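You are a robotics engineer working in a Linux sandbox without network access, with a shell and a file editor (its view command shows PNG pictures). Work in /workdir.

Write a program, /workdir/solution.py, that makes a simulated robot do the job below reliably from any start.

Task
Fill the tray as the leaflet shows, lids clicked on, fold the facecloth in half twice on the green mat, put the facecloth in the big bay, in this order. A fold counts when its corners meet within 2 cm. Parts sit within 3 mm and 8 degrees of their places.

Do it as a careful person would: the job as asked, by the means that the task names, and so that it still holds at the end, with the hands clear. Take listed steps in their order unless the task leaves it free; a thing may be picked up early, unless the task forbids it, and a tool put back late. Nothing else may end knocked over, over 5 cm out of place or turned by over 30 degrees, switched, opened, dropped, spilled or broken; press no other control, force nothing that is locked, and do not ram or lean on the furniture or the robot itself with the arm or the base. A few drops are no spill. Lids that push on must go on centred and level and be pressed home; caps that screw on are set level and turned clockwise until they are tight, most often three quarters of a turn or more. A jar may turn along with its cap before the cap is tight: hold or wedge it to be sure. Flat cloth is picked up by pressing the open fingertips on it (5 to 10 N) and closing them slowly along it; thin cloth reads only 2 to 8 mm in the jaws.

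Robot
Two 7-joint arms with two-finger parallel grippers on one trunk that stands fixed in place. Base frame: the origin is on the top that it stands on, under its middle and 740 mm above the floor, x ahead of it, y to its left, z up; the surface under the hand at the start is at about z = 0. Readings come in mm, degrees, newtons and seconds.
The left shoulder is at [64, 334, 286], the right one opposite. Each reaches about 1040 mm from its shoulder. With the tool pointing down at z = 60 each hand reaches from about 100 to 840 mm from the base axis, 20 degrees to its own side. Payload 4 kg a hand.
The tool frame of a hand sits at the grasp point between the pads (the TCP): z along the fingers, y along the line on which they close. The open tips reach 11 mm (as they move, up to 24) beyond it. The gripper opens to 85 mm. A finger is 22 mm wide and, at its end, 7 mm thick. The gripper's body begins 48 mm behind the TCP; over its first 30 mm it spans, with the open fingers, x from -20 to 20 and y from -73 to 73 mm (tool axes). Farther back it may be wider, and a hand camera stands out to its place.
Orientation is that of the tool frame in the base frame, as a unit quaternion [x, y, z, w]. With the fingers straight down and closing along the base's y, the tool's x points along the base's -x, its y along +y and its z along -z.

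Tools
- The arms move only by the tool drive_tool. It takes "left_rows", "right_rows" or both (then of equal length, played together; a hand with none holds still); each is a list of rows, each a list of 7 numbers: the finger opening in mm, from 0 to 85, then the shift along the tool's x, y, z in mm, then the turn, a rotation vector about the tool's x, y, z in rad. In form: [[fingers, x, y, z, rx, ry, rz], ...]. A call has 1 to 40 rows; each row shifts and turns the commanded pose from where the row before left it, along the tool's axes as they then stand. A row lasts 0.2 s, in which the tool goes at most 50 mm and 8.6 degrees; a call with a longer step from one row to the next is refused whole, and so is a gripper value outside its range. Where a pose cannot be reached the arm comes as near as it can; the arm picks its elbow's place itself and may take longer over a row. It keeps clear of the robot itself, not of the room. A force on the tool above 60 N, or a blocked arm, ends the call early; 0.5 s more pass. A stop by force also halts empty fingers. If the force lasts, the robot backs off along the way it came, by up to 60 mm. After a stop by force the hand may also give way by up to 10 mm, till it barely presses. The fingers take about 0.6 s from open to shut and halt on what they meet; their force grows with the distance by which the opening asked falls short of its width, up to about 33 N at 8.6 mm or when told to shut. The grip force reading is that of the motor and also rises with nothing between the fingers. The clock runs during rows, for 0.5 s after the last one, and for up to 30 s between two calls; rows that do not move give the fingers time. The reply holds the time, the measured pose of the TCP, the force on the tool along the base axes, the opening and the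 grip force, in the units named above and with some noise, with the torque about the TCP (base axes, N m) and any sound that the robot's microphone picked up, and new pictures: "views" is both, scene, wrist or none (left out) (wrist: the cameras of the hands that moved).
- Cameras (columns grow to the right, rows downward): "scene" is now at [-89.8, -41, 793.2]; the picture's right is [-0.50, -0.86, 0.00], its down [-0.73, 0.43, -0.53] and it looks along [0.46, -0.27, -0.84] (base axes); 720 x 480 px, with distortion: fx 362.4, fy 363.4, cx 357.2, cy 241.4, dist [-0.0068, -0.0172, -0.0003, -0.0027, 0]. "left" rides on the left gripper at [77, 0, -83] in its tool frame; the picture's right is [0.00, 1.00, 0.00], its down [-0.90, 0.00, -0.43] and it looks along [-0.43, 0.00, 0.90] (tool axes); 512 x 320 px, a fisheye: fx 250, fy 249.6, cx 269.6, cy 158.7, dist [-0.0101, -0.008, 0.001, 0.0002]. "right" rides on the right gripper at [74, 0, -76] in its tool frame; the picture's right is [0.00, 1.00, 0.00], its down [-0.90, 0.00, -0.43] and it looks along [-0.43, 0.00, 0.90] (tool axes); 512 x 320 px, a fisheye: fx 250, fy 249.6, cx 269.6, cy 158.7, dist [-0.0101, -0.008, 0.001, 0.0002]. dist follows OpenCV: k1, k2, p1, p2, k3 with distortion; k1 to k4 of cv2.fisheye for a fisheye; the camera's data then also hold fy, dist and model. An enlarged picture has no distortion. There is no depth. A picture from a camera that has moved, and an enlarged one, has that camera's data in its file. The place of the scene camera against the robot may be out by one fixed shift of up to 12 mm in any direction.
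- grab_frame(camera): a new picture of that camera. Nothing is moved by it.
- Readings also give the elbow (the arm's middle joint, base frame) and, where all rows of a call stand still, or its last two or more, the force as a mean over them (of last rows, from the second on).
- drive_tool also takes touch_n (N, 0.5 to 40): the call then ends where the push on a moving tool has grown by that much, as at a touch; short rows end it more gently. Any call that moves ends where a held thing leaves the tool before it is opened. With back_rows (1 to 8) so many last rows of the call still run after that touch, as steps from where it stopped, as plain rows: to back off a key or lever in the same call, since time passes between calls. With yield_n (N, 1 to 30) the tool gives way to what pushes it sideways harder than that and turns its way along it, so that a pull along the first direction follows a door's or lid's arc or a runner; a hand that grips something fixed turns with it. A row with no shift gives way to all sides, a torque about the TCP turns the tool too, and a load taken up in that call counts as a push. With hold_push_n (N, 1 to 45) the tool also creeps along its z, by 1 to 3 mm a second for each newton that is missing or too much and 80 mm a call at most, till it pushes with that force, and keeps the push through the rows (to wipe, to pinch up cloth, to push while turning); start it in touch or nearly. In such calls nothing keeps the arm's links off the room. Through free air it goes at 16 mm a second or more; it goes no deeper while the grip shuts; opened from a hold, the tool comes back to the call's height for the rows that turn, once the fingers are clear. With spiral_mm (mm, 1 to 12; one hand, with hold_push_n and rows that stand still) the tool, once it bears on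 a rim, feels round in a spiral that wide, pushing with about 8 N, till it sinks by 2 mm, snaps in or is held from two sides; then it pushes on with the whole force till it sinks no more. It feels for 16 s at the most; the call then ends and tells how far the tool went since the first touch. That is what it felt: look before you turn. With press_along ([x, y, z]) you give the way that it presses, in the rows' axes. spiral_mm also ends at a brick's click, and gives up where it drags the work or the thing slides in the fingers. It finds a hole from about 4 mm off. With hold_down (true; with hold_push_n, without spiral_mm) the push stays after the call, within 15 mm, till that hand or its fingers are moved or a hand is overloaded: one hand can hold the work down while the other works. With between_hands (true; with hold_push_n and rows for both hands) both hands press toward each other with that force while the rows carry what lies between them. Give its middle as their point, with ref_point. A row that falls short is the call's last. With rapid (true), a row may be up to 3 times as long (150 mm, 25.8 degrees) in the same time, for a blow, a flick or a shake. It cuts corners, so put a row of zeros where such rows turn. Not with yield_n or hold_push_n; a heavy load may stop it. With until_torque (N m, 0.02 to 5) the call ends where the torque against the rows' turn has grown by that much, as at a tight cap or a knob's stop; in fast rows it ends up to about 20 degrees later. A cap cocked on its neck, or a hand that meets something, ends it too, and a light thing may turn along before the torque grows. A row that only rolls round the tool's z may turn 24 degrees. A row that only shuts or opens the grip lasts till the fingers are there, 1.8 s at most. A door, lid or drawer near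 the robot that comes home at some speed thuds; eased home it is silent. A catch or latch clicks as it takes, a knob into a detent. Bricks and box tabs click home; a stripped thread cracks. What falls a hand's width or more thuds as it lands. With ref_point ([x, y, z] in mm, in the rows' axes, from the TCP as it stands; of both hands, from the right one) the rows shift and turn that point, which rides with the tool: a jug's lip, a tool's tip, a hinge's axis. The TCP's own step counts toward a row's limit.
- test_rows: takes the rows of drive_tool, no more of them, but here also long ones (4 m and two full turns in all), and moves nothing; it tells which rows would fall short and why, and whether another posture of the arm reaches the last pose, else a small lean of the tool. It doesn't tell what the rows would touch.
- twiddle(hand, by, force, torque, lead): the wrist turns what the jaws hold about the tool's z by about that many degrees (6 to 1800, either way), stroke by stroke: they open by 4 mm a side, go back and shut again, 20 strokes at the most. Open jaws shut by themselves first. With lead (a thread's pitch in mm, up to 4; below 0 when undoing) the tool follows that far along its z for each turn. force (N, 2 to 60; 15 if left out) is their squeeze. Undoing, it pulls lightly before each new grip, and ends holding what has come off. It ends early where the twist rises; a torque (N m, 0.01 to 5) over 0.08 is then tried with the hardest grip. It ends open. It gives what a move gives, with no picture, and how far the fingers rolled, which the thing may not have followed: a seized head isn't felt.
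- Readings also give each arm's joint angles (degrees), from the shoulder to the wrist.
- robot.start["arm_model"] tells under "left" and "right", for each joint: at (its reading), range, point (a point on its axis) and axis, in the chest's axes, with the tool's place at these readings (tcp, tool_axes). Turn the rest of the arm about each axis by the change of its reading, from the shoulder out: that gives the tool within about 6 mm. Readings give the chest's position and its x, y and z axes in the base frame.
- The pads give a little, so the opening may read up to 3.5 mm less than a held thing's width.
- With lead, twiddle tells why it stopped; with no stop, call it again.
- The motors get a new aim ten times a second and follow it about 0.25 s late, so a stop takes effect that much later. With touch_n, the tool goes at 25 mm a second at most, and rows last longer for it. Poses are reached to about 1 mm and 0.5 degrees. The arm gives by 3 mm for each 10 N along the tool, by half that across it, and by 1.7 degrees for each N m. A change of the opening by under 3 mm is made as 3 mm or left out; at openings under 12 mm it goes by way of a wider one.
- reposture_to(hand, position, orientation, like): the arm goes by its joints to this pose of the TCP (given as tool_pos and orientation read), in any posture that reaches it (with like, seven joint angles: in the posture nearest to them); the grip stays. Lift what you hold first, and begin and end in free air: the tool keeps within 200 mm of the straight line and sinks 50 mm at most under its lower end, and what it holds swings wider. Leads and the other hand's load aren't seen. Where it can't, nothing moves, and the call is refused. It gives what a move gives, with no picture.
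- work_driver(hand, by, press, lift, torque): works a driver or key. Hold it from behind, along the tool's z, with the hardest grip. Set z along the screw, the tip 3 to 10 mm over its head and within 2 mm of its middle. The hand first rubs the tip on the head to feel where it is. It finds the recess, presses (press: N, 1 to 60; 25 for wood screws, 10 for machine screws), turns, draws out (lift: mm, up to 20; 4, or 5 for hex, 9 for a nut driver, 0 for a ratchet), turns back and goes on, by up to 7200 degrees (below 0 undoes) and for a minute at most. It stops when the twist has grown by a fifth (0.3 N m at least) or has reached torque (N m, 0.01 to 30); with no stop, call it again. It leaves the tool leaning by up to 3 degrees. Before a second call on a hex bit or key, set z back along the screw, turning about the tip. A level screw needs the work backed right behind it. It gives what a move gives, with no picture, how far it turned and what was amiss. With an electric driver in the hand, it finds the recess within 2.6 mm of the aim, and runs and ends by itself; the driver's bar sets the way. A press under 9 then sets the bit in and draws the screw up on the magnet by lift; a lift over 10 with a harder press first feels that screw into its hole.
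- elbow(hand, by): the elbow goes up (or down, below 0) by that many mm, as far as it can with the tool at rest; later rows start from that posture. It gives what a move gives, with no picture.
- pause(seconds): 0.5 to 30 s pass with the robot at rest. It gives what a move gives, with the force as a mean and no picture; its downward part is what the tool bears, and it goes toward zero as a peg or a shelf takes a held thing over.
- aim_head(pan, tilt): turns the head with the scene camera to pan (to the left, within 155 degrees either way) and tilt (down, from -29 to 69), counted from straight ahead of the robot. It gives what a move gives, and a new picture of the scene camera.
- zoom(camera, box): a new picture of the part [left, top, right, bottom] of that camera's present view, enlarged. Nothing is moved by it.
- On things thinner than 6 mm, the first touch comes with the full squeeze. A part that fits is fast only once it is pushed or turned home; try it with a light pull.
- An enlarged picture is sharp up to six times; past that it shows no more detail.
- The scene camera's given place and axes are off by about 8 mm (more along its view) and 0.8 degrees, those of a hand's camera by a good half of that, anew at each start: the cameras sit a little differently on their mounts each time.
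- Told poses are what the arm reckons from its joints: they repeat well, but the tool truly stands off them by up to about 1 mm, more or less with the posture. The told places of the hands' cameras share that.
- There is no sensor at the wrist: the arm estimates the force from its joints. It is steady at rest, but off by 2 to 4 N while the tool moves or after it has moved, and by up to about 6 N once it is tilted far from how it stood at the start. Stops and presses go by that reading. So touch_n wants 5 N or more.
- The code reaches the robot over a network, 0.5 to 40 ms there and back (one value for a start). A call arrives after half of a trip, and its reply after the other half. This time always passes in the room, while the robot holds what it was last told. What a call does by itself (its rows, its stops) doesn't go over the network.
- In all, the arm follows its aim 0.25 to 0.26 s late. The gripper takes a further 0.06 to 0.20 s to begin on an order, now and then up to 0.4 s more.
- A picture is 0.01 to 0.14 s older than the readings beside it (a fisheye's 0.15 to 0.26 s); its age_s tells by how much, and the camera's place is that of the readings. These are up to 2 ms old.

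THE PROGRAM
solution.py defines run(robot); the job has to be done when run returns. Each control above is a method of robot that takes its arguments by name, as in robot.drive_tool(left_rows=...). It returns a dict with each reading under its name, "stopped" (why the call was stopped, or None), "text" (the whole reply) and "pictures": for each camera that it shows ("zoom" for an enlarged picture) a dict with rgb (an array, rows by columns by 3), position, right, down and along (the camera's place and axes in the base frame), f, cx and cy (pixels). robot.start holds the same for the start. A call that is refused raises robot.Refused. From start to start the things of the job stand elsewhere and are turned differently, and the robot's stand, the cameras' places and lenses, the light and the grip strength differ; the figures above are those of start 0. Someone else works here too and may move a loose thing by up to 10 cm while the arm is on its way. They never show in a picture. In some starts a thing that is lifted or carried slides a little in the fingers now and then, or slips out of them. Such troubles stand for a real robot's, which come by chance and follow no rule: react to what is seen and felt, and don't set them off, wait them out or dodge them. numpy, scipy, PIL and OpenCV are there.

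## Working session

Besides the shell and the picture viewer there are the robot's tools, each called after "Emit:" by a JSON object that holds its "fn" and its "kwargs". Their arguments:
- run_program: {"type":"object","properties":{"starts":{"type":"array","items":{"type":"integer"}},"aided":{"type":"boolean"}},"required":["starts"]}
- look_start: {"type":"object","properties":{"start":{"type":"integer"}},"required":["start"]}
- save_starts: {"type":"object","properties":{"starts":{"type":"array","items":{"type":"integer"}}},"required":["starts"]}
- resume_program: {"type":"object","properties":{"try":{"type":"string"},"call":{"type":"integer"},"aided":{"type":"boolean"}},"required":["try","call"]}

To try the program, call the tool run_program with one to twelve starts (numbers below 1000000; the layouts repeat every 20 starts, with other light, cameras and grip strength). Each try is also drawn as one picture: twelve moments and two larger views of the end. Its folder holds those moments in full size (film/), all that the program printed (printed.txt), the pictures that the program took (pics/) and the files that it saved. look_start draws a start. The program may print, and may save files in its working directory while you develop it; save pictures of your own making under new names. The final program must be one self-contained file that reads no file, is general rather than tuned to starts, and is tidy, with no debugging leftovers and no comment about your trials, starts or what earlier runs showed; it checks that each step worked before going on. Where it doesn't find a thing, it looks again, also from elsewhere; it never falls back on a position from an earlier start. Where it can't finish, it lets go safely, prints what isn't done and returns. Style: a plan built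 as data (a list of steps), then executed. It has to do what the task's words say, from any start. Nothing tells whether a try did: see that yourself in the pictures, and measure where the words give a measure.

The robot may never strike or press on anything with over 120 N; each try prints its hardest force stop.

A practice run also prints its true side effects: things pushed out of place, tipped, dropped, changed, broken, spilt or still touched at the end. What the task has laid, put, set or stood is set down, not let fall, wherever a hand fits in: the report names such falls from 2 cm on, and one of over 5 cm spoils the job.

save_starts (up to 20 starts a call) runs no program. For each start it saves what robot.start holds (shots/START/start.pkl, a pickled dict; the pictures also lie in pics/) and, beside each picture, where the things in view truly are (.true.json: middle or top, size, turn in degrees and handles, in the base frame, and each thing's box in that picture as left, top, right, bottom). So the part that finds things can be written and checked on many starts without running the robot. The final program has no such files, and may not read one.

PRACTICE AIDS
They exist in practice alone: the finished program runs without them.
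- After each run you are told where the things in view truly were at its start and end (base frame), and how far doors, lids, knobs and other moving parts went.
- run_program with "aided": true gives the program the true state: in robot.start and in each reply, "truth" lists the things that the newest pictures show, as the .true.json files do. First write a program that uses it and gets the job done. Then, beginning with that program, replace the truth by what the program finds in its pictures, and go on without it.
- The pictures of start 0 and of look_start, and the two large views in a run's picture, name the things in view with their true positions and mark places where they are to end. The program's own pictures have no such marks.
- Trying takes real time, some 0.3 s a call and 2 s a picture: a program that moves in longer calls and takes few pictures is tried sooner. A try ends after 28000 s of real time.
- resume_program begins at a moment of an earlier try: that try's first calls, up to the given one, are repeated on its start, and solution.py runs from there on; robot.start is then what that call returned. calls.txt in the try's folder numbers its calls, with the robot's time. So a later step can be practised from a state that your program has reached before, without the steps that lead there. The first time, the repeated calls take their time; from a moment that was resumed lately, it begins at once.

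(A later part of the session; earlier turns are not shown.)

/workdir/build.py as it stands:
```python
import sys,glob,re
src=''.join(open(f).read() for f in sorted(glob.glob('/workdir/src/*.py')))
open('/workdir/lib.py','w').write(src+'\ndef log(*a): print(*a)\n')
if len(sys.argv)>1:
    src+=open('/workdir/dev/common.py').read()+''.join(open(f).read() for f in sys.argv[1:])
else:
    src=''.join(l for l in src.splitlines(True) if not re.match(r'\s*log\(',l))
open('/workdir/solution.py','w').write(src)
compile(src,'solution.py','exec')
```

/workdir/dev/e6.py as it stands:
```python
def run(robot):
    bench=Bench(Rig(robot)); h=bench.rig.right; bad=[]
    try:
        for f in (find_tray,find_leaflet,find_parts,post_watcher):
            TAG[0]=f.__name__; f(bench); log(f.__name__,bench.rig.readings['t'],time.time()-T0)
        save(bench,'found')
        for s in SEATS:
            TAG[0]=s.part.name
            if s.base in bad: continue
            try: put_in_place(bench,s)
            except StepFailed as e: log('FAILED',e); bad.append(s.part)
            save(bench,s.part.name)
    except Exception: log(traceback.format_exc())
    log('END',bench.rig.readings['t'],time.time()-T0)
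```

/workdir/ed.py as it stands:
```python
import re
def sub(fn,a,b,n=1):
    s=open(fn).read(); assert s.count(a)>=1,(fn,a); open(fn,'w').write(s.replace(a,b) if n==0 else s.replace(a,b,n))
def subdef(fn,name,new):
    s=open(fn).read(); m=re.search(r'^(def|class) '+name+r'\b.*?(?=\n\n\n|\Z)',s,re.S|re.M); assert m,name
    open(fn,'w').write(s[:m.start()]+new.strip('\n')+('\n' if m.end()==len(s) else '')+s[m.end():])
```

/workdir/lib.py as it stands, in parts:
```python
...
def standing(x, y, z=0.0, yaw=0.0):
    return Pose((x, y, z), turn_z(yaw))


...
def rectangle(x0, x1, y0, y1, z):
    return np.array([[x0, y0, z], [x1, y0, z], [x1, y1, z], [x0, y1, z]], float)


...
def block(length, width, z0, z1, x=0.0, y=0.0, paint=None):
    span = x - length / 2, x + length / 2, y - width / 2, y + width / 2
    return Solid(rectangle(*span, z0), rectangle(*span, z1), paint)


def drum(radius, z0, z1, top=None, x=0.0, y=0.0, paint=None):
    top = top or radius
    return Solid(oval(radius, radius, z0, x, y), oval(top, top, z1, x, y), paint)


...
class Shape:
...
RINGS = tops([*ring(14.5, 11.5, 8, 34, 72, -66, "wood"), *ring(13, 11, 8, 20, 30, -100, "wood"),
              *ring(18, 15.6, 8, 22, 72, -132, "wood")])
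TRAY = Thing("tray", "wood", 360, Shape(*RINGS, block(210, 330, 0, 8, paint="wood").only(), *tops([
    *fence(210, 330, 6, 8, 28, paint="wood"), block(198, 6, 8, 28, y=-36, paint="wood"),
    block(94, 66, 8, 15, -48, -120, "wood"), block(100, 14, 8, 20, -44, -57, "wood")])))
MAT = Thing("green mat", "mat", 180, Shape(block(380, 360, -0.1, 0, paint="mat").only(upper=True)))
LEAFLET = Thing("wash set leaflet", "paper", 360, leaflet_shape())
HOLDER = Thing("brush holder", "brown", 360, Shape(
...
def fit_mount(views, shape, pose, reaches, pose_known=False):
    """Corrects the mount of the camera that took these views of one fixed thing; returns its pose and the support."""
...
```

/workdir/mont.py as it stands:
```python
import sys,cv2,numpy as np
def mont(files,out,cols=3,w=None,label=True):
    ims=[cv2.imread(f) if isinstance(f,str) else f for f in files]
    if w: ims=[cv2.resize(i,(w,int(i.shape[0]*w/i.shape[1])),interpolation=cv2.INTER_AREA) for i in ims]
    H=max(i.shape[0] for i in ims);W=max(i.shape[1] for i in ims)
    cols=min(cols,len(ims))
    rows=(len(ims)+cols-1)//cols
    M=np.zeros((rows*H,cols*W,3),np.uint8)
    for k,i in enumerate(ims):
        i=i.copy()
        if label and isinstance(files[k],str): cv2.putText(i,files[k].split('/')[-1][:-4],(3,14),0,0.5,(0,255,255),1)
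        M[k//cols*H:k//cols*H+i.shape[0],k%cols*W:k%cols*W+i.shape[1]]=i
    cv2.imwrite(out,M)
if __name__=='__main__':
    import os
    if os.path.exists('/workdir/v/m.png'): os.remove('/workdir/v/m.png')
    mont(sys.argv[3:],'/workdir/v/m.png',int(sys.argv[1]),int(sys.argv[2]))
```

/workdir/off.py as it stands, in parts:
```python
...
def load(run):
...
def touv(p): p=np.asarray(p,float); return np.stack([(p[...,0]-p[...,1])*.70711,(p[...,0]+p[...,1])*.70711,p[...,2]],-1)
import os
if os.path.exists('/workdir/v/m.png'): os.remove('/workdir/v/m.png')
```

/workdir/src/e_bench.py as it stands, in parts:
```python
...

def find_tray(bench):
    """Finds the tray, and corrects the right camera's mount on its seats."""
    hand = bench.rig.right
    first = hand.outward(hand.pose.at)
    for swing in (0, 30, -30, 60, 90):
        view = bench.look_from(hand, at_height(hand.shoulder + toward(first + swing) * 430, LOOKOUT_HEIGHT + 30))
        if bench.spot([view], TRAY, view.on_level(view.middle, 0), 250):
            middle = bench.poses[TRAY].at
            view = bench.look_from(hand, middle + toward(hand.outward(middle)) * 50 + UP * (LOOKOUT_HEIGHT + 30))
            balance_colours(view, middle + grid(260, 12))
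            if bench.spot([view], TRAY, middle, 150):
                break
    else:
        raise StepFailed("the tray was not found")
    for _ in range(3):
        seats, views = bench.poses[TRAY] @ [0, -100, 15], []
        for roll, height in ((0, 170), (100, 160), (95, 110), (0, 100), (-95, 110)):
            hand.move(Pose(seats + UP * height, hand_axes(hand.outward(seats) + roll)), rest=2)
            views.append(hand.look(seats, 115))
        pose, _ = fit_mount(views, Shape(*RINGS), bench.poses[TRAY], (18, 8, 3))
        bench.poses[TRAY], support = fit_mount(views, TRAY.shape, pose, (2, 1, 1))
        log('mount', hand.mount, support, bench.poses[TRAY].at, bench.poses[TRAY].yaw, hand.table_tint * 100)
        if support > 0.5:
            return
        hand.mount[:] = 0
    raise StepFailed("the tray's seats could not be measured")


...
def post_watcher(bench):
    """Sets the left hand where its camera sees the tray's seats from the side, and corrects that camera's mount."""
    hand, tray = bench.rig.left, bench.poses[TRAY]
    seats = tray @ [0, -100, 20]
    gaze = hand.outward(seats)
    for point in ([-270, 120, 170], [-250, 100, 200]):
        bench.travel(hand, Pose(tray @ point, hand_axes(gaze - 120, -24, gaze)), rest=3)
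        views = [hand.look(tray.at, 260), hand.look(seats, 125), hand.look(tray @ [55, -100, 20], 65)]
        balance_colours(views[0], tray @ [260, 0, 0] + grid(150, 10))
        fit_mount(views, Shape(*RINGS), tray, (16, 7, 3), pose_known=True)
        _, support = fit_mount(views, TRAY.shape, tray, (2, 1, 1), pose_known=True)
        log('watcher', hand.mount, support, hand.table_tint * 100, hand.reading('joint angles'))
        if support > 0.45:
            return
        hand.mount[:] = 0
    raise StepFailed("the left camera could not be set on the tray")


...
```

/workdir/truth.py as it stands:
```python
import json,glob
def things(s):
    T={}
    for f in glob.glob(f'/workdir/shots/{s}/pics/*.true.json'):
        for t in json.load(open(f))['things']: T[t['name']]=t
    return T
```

```bash
cd /workdir && python3 - <<'E'
from ed import *
F='src/e_bench.py'
sub(F,'''def find_tray(bench):''','''def calibrate(views, tray, tray_known=False):
    """Corrects the camera's mount on the tray; returns the tray's pose and how well the pictures support it."""
    mount, fits = views[0].mount, []
    for shape, depth in itertools.product((TRAY.shape, Shape(*RINGS)), (0, -9, 9)):
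        mount[:] = [0, 0, depth, 0, 0, 0]
        pose, _ = fit_mount(views, shape, tray, (24, 16, 8), tray_known)
        fits.append((*fit_mount(views, TRAY.shape, pose, (6, 4, 3, 2, 1, 1), tray_known), mount.copy()))
    pose, support, mount[:] = max(fits, key=lambda fit: fit[1])
    return pose, support


def find_tray(bench):''')
sub(F,'''        pose, _ = fit_mount(views, Shape(*RINGS), bench.poses[TRAY], (18, 8, 3))
        bench.poses[TRAY], support = fit_mount(views, TRAY.shape, pose, (2, 1, 1))
''','''        bench.poses[TRAY], support = calibrate(views, bench.poses[TRAY])
''')
sub(F,'''        fit_mount(views, Shape(*RINGS), tray, (16, 7, 3), pose_known=True)
        _, support = fit_mount(views, TRAY.shape, tray, (2, 1, 1), pose_known=True)
''','''        _, support = calibrate(views, tray, tray_known=True)
''')
sub(F,"        hand.mount[:] = 0\n","",0)
sub(F,"support > 0.45","support > 0.4")
sub('off.py',"if os.path.exists('/workdir/v/m.png'): os.remove('/workdir/v/m.png')","try: os.remove('/workdir/v/m.png')\nexcept OSError: pass")
E
ls runs/005_start1/pics runs/003_start1/pics runs/004_start12/pics| tr '\n' ' ' | sed 's/[0-9a-z_.]*json//g'; sed -n 1,200p dev0.py | grep -n -A22 "def pinch"; python3 mont.py 4 340 $(for s in 1 4 9 13; do ls runs/005_start$s/pics/*zoom.png | sed -n '2p;4p;6p'; done)
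```

```text
runs/003_start1/pics:  000_left.png  000_right.png  000_scene.png  001_zoom.png  003_zoom.png  005_zoom.png  008_zoom.png  010_zoom.png  013_right.png  014_zoom.png  016_right.png  017_zoom.png  019_zoom.png  021_zoom.png  024_zoom.png  026_zoom.png  030_left.png  031_zoom.png  runs/004_start12/pics:  000_left.png  000_right.png  000_scene.png  015_right.png  016_zoom.png  017_scene.png  019_zoom.png  runs/005_start1/pics:  000_left.png  000_right.png  000_scene.png  016_zoom.png  023_zoom.png  034_zoom.png  041_zoom.png  052_zoom.png  059_zoom.png 39:    def pinch(s,h,p,R,w=30,n=6,zstart=45):
40-        s.go(h,at_height(p,120),R,w); s.go(h,at_height(p,zstart),R,w)
41-        r=s.call('drive_tool',**{h+'_rows':[[w,*map(float,R.T@[0,0,-5.]),0,0,0]]*10},touch_n=n); log('touch',r[h+'_tool_pos'],r[h+'_ft_force'])
42-        k=int(w/3)
43-        r=s.call('drive_tool',**{h+'_rows':[[float(x),0,0,0,0,0,0] for x in list(np.linspace(w,0,k))+[0,0]]},hold_push_n=n); log('shut',r[h+'_tool_pos'],r[h+'_ft_force'],r[h+'_width'],r[h+'_finger_force'])
44-    def cloth(s,tag=''):
45-        t=s.truth('facecloth')
46-        if t: log(tag,s.last['t'],np.array(t['own_corners']).astype(int).tolist(),t['lies_open'],t['top_z'],s.last['left_width'],s.last['right_width'])
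47-        return t and np.array(t['own_corners'])
48-def log(*a):
49-    with open('log.txt','a') as f: print(*a,file=f)
50-def uv(u,v,z=0): return np.array([(u+v)*.70711,(v-u)*.70711,z])
51-def look_axes(along,up_hint=UP):
52-    a=unit(along); r=unit(np.cross(a,up_hint)); dn=np.cross(a,r)
53-    C=np.array([[0,1,0],[-.902,0,-.432],[-.432,0,.902]]).T
54-    U,_,V=np.linalg.svd(np.column_stack([r,dn,a])@C.T)
55-    return U@V
```

View /workdir/v/m.png

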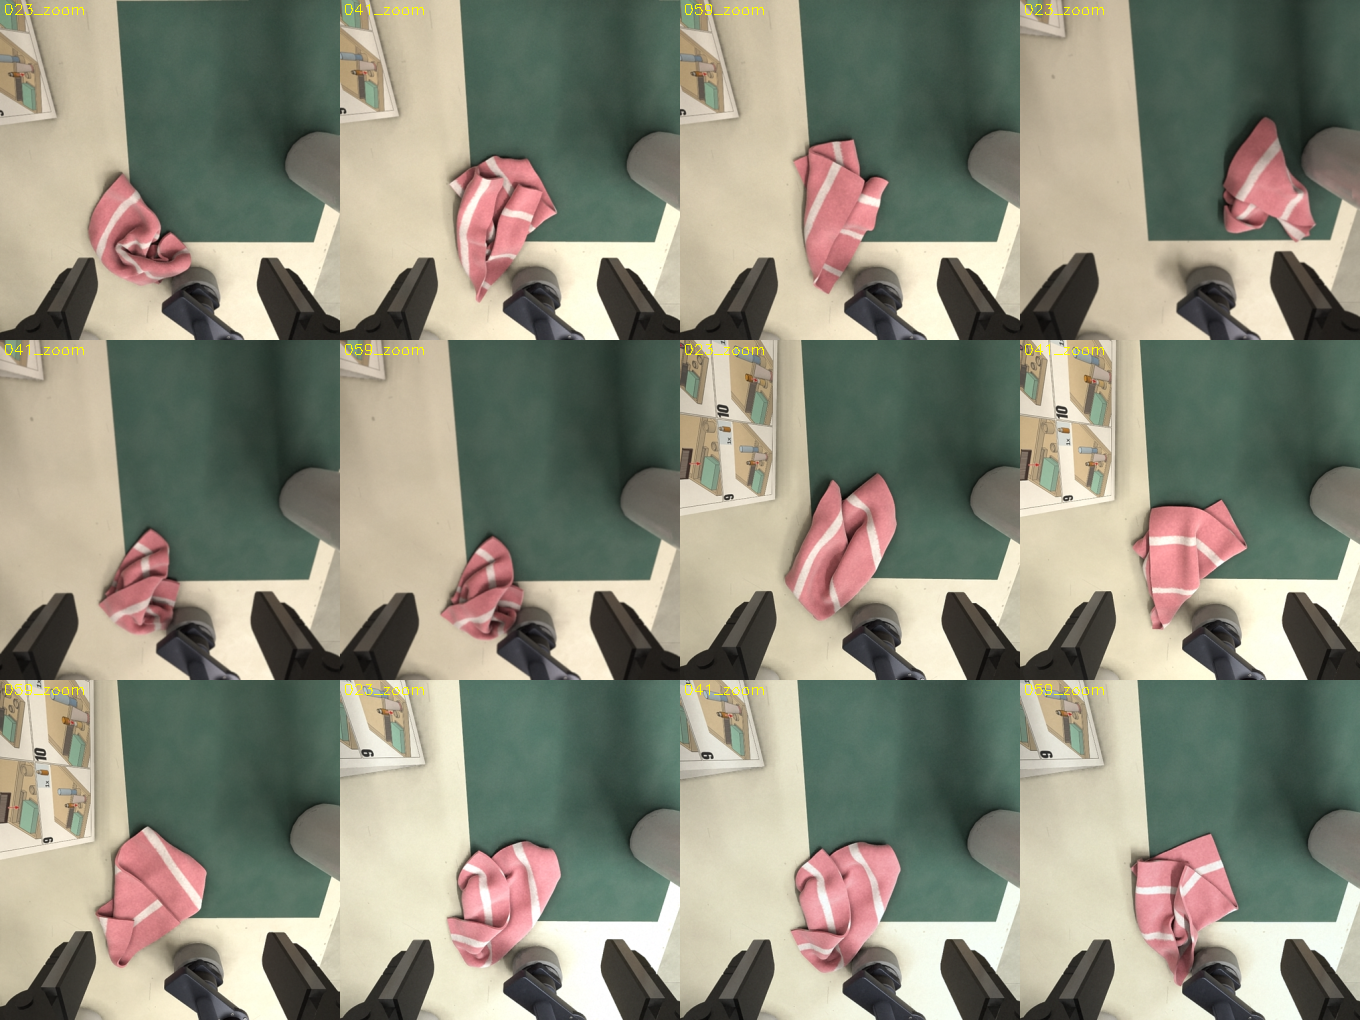

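```bash
cd /workdir && ls runs/013_start6/film | tr '\n' ' '; python3 -c "
import cv2
im=cv2.imread('runs/013_start6/film.png'); print(im.shape); h=im.shape[0]
cv2.imwrite('v/m.png',im[int(h*0.58):])
import pickle
for s in range(8):
    d=pickle.load(open(f'shots/{s}/start.pkl','rb')); print(d['pictures']['scene']['position'],d['head pan, tilt'],d['chest position'])
"
```

```text
00_0s.png 01_21s.png 02_51s.png 03_98s.png 04_116s.png 05_142s.png 06_187s.png 07_221s.png 08_259s.png 09_304s.png 10_358s.png 11_414s.png (1000, 1280, 3)
[-89.8 -41.  793.2] [-30.3, 57.7] [-0.1, -0.2, 285.8]Traceback (most recent call last):
  File "<string>", line 7, in <module>
    d=pickle.load(open(f'shots/{s}/start.pkl','rb')); print(d['pictures']['scene']['position'],d['head pan, tilt'],d['chest position'])
                                                                                               ~^^^^^^^^^^^^^^^^^^
KeyError: 'head pan, tilt'
```

View /workdir/v/m.png

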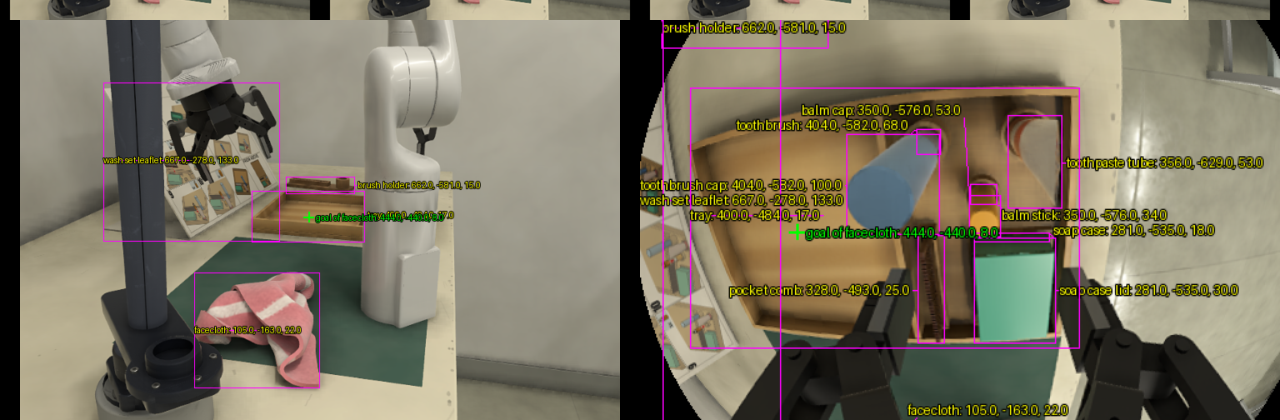

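```bash
cd /workdir && cat > t12.py <<'E'
from off import *
def cam(fn):
    d=json.load(open(fn[:-4]+'.json')); return d
def proj(d,P):
    R=np.column_stack([d[k] for k in('right','down','along')]); L=(P-np.array(d['position']))@R; ok=L[:,2]>5
    f=d.get('f',d.get('fx'))
    return (L[:,:2]/L[:,2:]*f+[d['cx'],d['cy']])[ok]
POLE=Shape(drum(50,0,60),block(130,130,60,125,x=-25),block(30,30,125,800,x=-60))
ims=[]
for fn in ['runs/013_start6/pics/000_scene.png','shots/0/pics/000_scene.png','runs/005_start4/pics/023_zoom.png']+[f'shots/{s}/pics/000_scene.png' for s in range(1,20)]:
    d=cam(fn); im=cv2.imread(fn)
    p=proj(d,np.array([[-30,0,100.],[-50,0,250]]))
    if len(ims)>2 and not(len(p)==2 and (p>0).all() and (p<im.shape[1::-1]).all()): continue
    for x,y in proj(d,POLE.cloud[::2]):
        if 0<=x<im.shape[1] and 0<=y<im.shape[0]: im[int(y),int(x)]=(0,255,0)
    print(fn,d['position']); ims.append(cv2.resize(im,(int(im.shape[1]*400/im.shape[0]),400),interpolation=cv2.INTER_AREA))
mont(ims[:6],'v/m.png',3)
E
python3 build.py dev/e6.py; python3 t12.py
```

```text
runs/013_start6/pics/000_scene.png [-408.3, 84.2, 322.6]
shots/0/pics/000_scene.png [-89.8, -41.0, 793.2]
runs/005_start4/pics/023_zoom.png [296.3, -225.4, 411.1]
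shots/1/pics/000_scene.png [-1210.9, -396.7, 798.0]
shots/2/pics/000_scene.png [-1694.9, 108.3, 692.4]
shots/4/pics/000_scene.png [-867.8, -374.2, 583.4]
shots/5/pics/000_scene.png [-328.9, 197.6, 385.0]
shots/6/pics/000_scene.png [-408.3, 84.2, 322.6]
shots/7/pics/000_scene.png [-1273.9, -212.2, 770.5]
shots/9/pics/000_scene.png [330.4, -824.5, 1052.1]
shots/11/pics/000_scene.png [-214.3, 240.9, 465.0]
shots/12/pics/000_scene.png [327.4, -709.8, 1091.3]
shots/13/pics/000_scene.png [-1261.7, -157.2, 657.6]
shots/14/pics/000_scene.png [-1835.2, -617.3, 533.0]
shots/15/pics/000_scene.png [-1277.1, -137.8, 629.8]
shots/16/pics/000_scene.png [-2399.7, -362.7, 986.0]
shots/18/pics/000_scene.png [277.3, -652.3, 1145.4]
shots/19/pics/000_scene.png [-1260.2, 50.0, 645.4]
```

View /workdir/v/m.png

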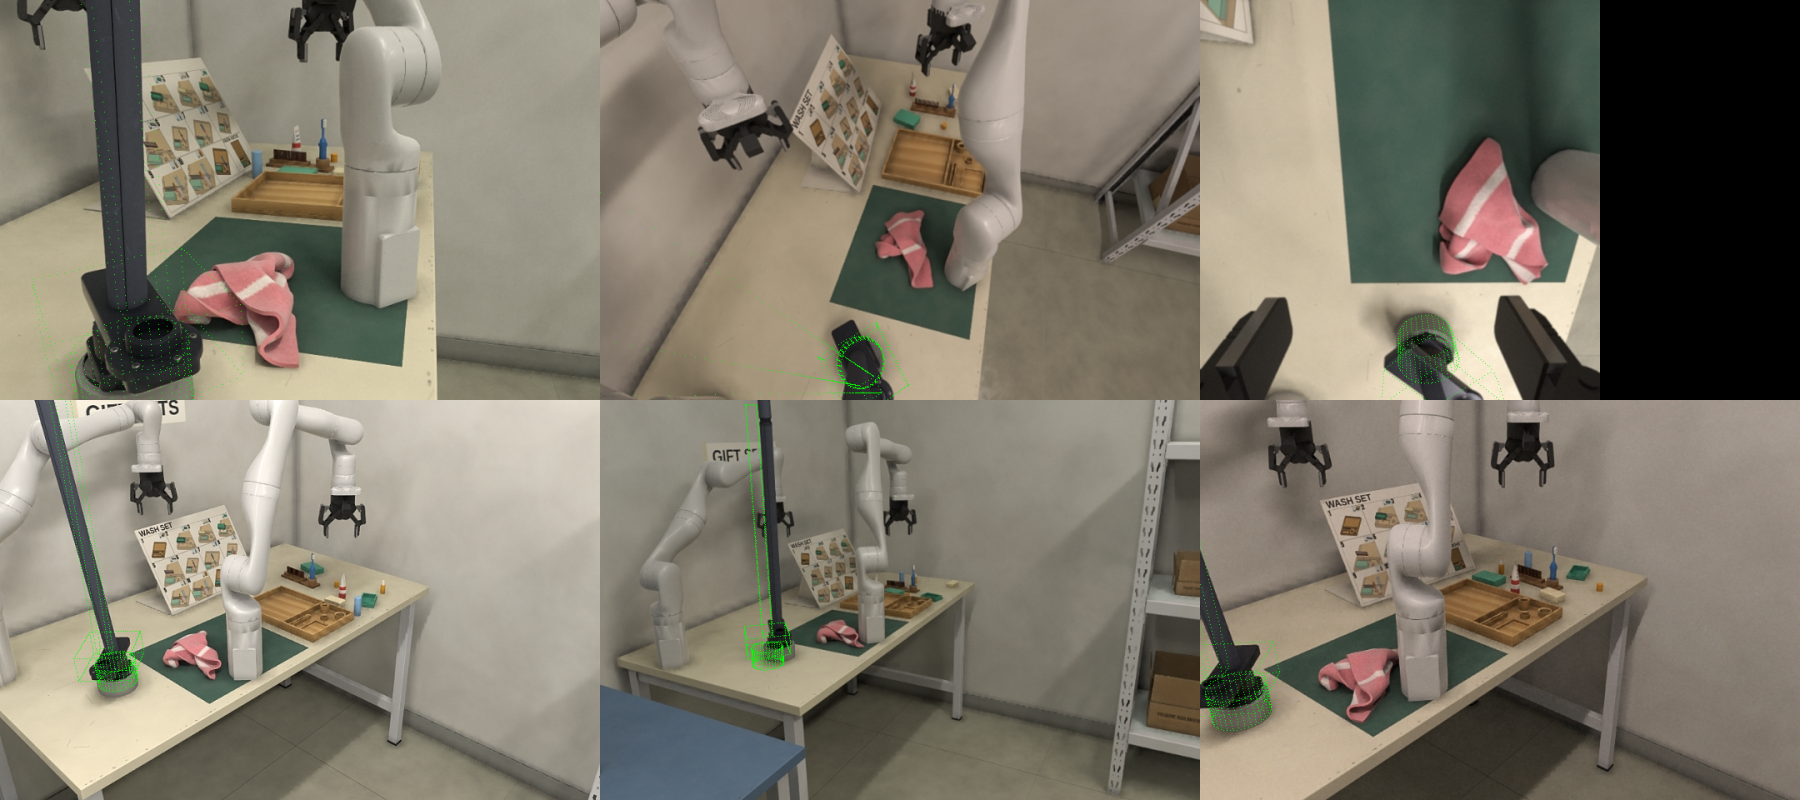

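```bash
cd /workdir && cat > t13.py <<'E'
from off import *
from truth import things
im=np.full((720,1050,3),255,np.uint8)
def px(p): p=touv(np.atleast_2d(p)); return np.c_[p[:,0]+260,420-p[:,1]].astype(np.int32)
for s in range(20):
    T=things(s); t=T.get('wash set leaflet')
    if t:
        p=standing(*t['centre'][:2],0,t['yaw']); c=p@np.array([[-210,96,0],[-210,-100,0],[210,-100,0.]]); cv2.polylines(im,[px(c)],False,(200,0,0)); cv2.putText(im,str(s),px(c)[1].tolist(),0,.45,(0,0,0))
    t=T.get('facecloth')
    if t:
        for k,c in enumerate(t['own_corners']): cv2.circle(im,px(c)[0].tolist(),3,[(0,0,255),(0,160,0),(255,0,255),(0,0,0)][k],-1)
cv2.polylines(im,[px(standing(173,-251,0,-45)@rectangle(-190,190,-180,180,0)),px(standing(400,-484,0,-45)@rectangle(-105,105,-165,165,0)),px(rectangle(-90,75,-40,40,0))],True,(0,120,0))
for c,r in (((60,-330,0),46),((60,330,0),46),((0,0,0),50),((60,-330,0),145),((60,-330,0),245),((60,330,0),725)): cv2.circle(im,px(c)[0].tolist(),r,(0,0,0))
for u in range(-200,800,100):
    for v in range(-300,500,100): cv2.drawMarker(im,(u+260,420-v),(150,150,150),0,6)
cv2.imwrite('v/m.png',im)
E
python3 t13.py
```

```text
(no output)
```

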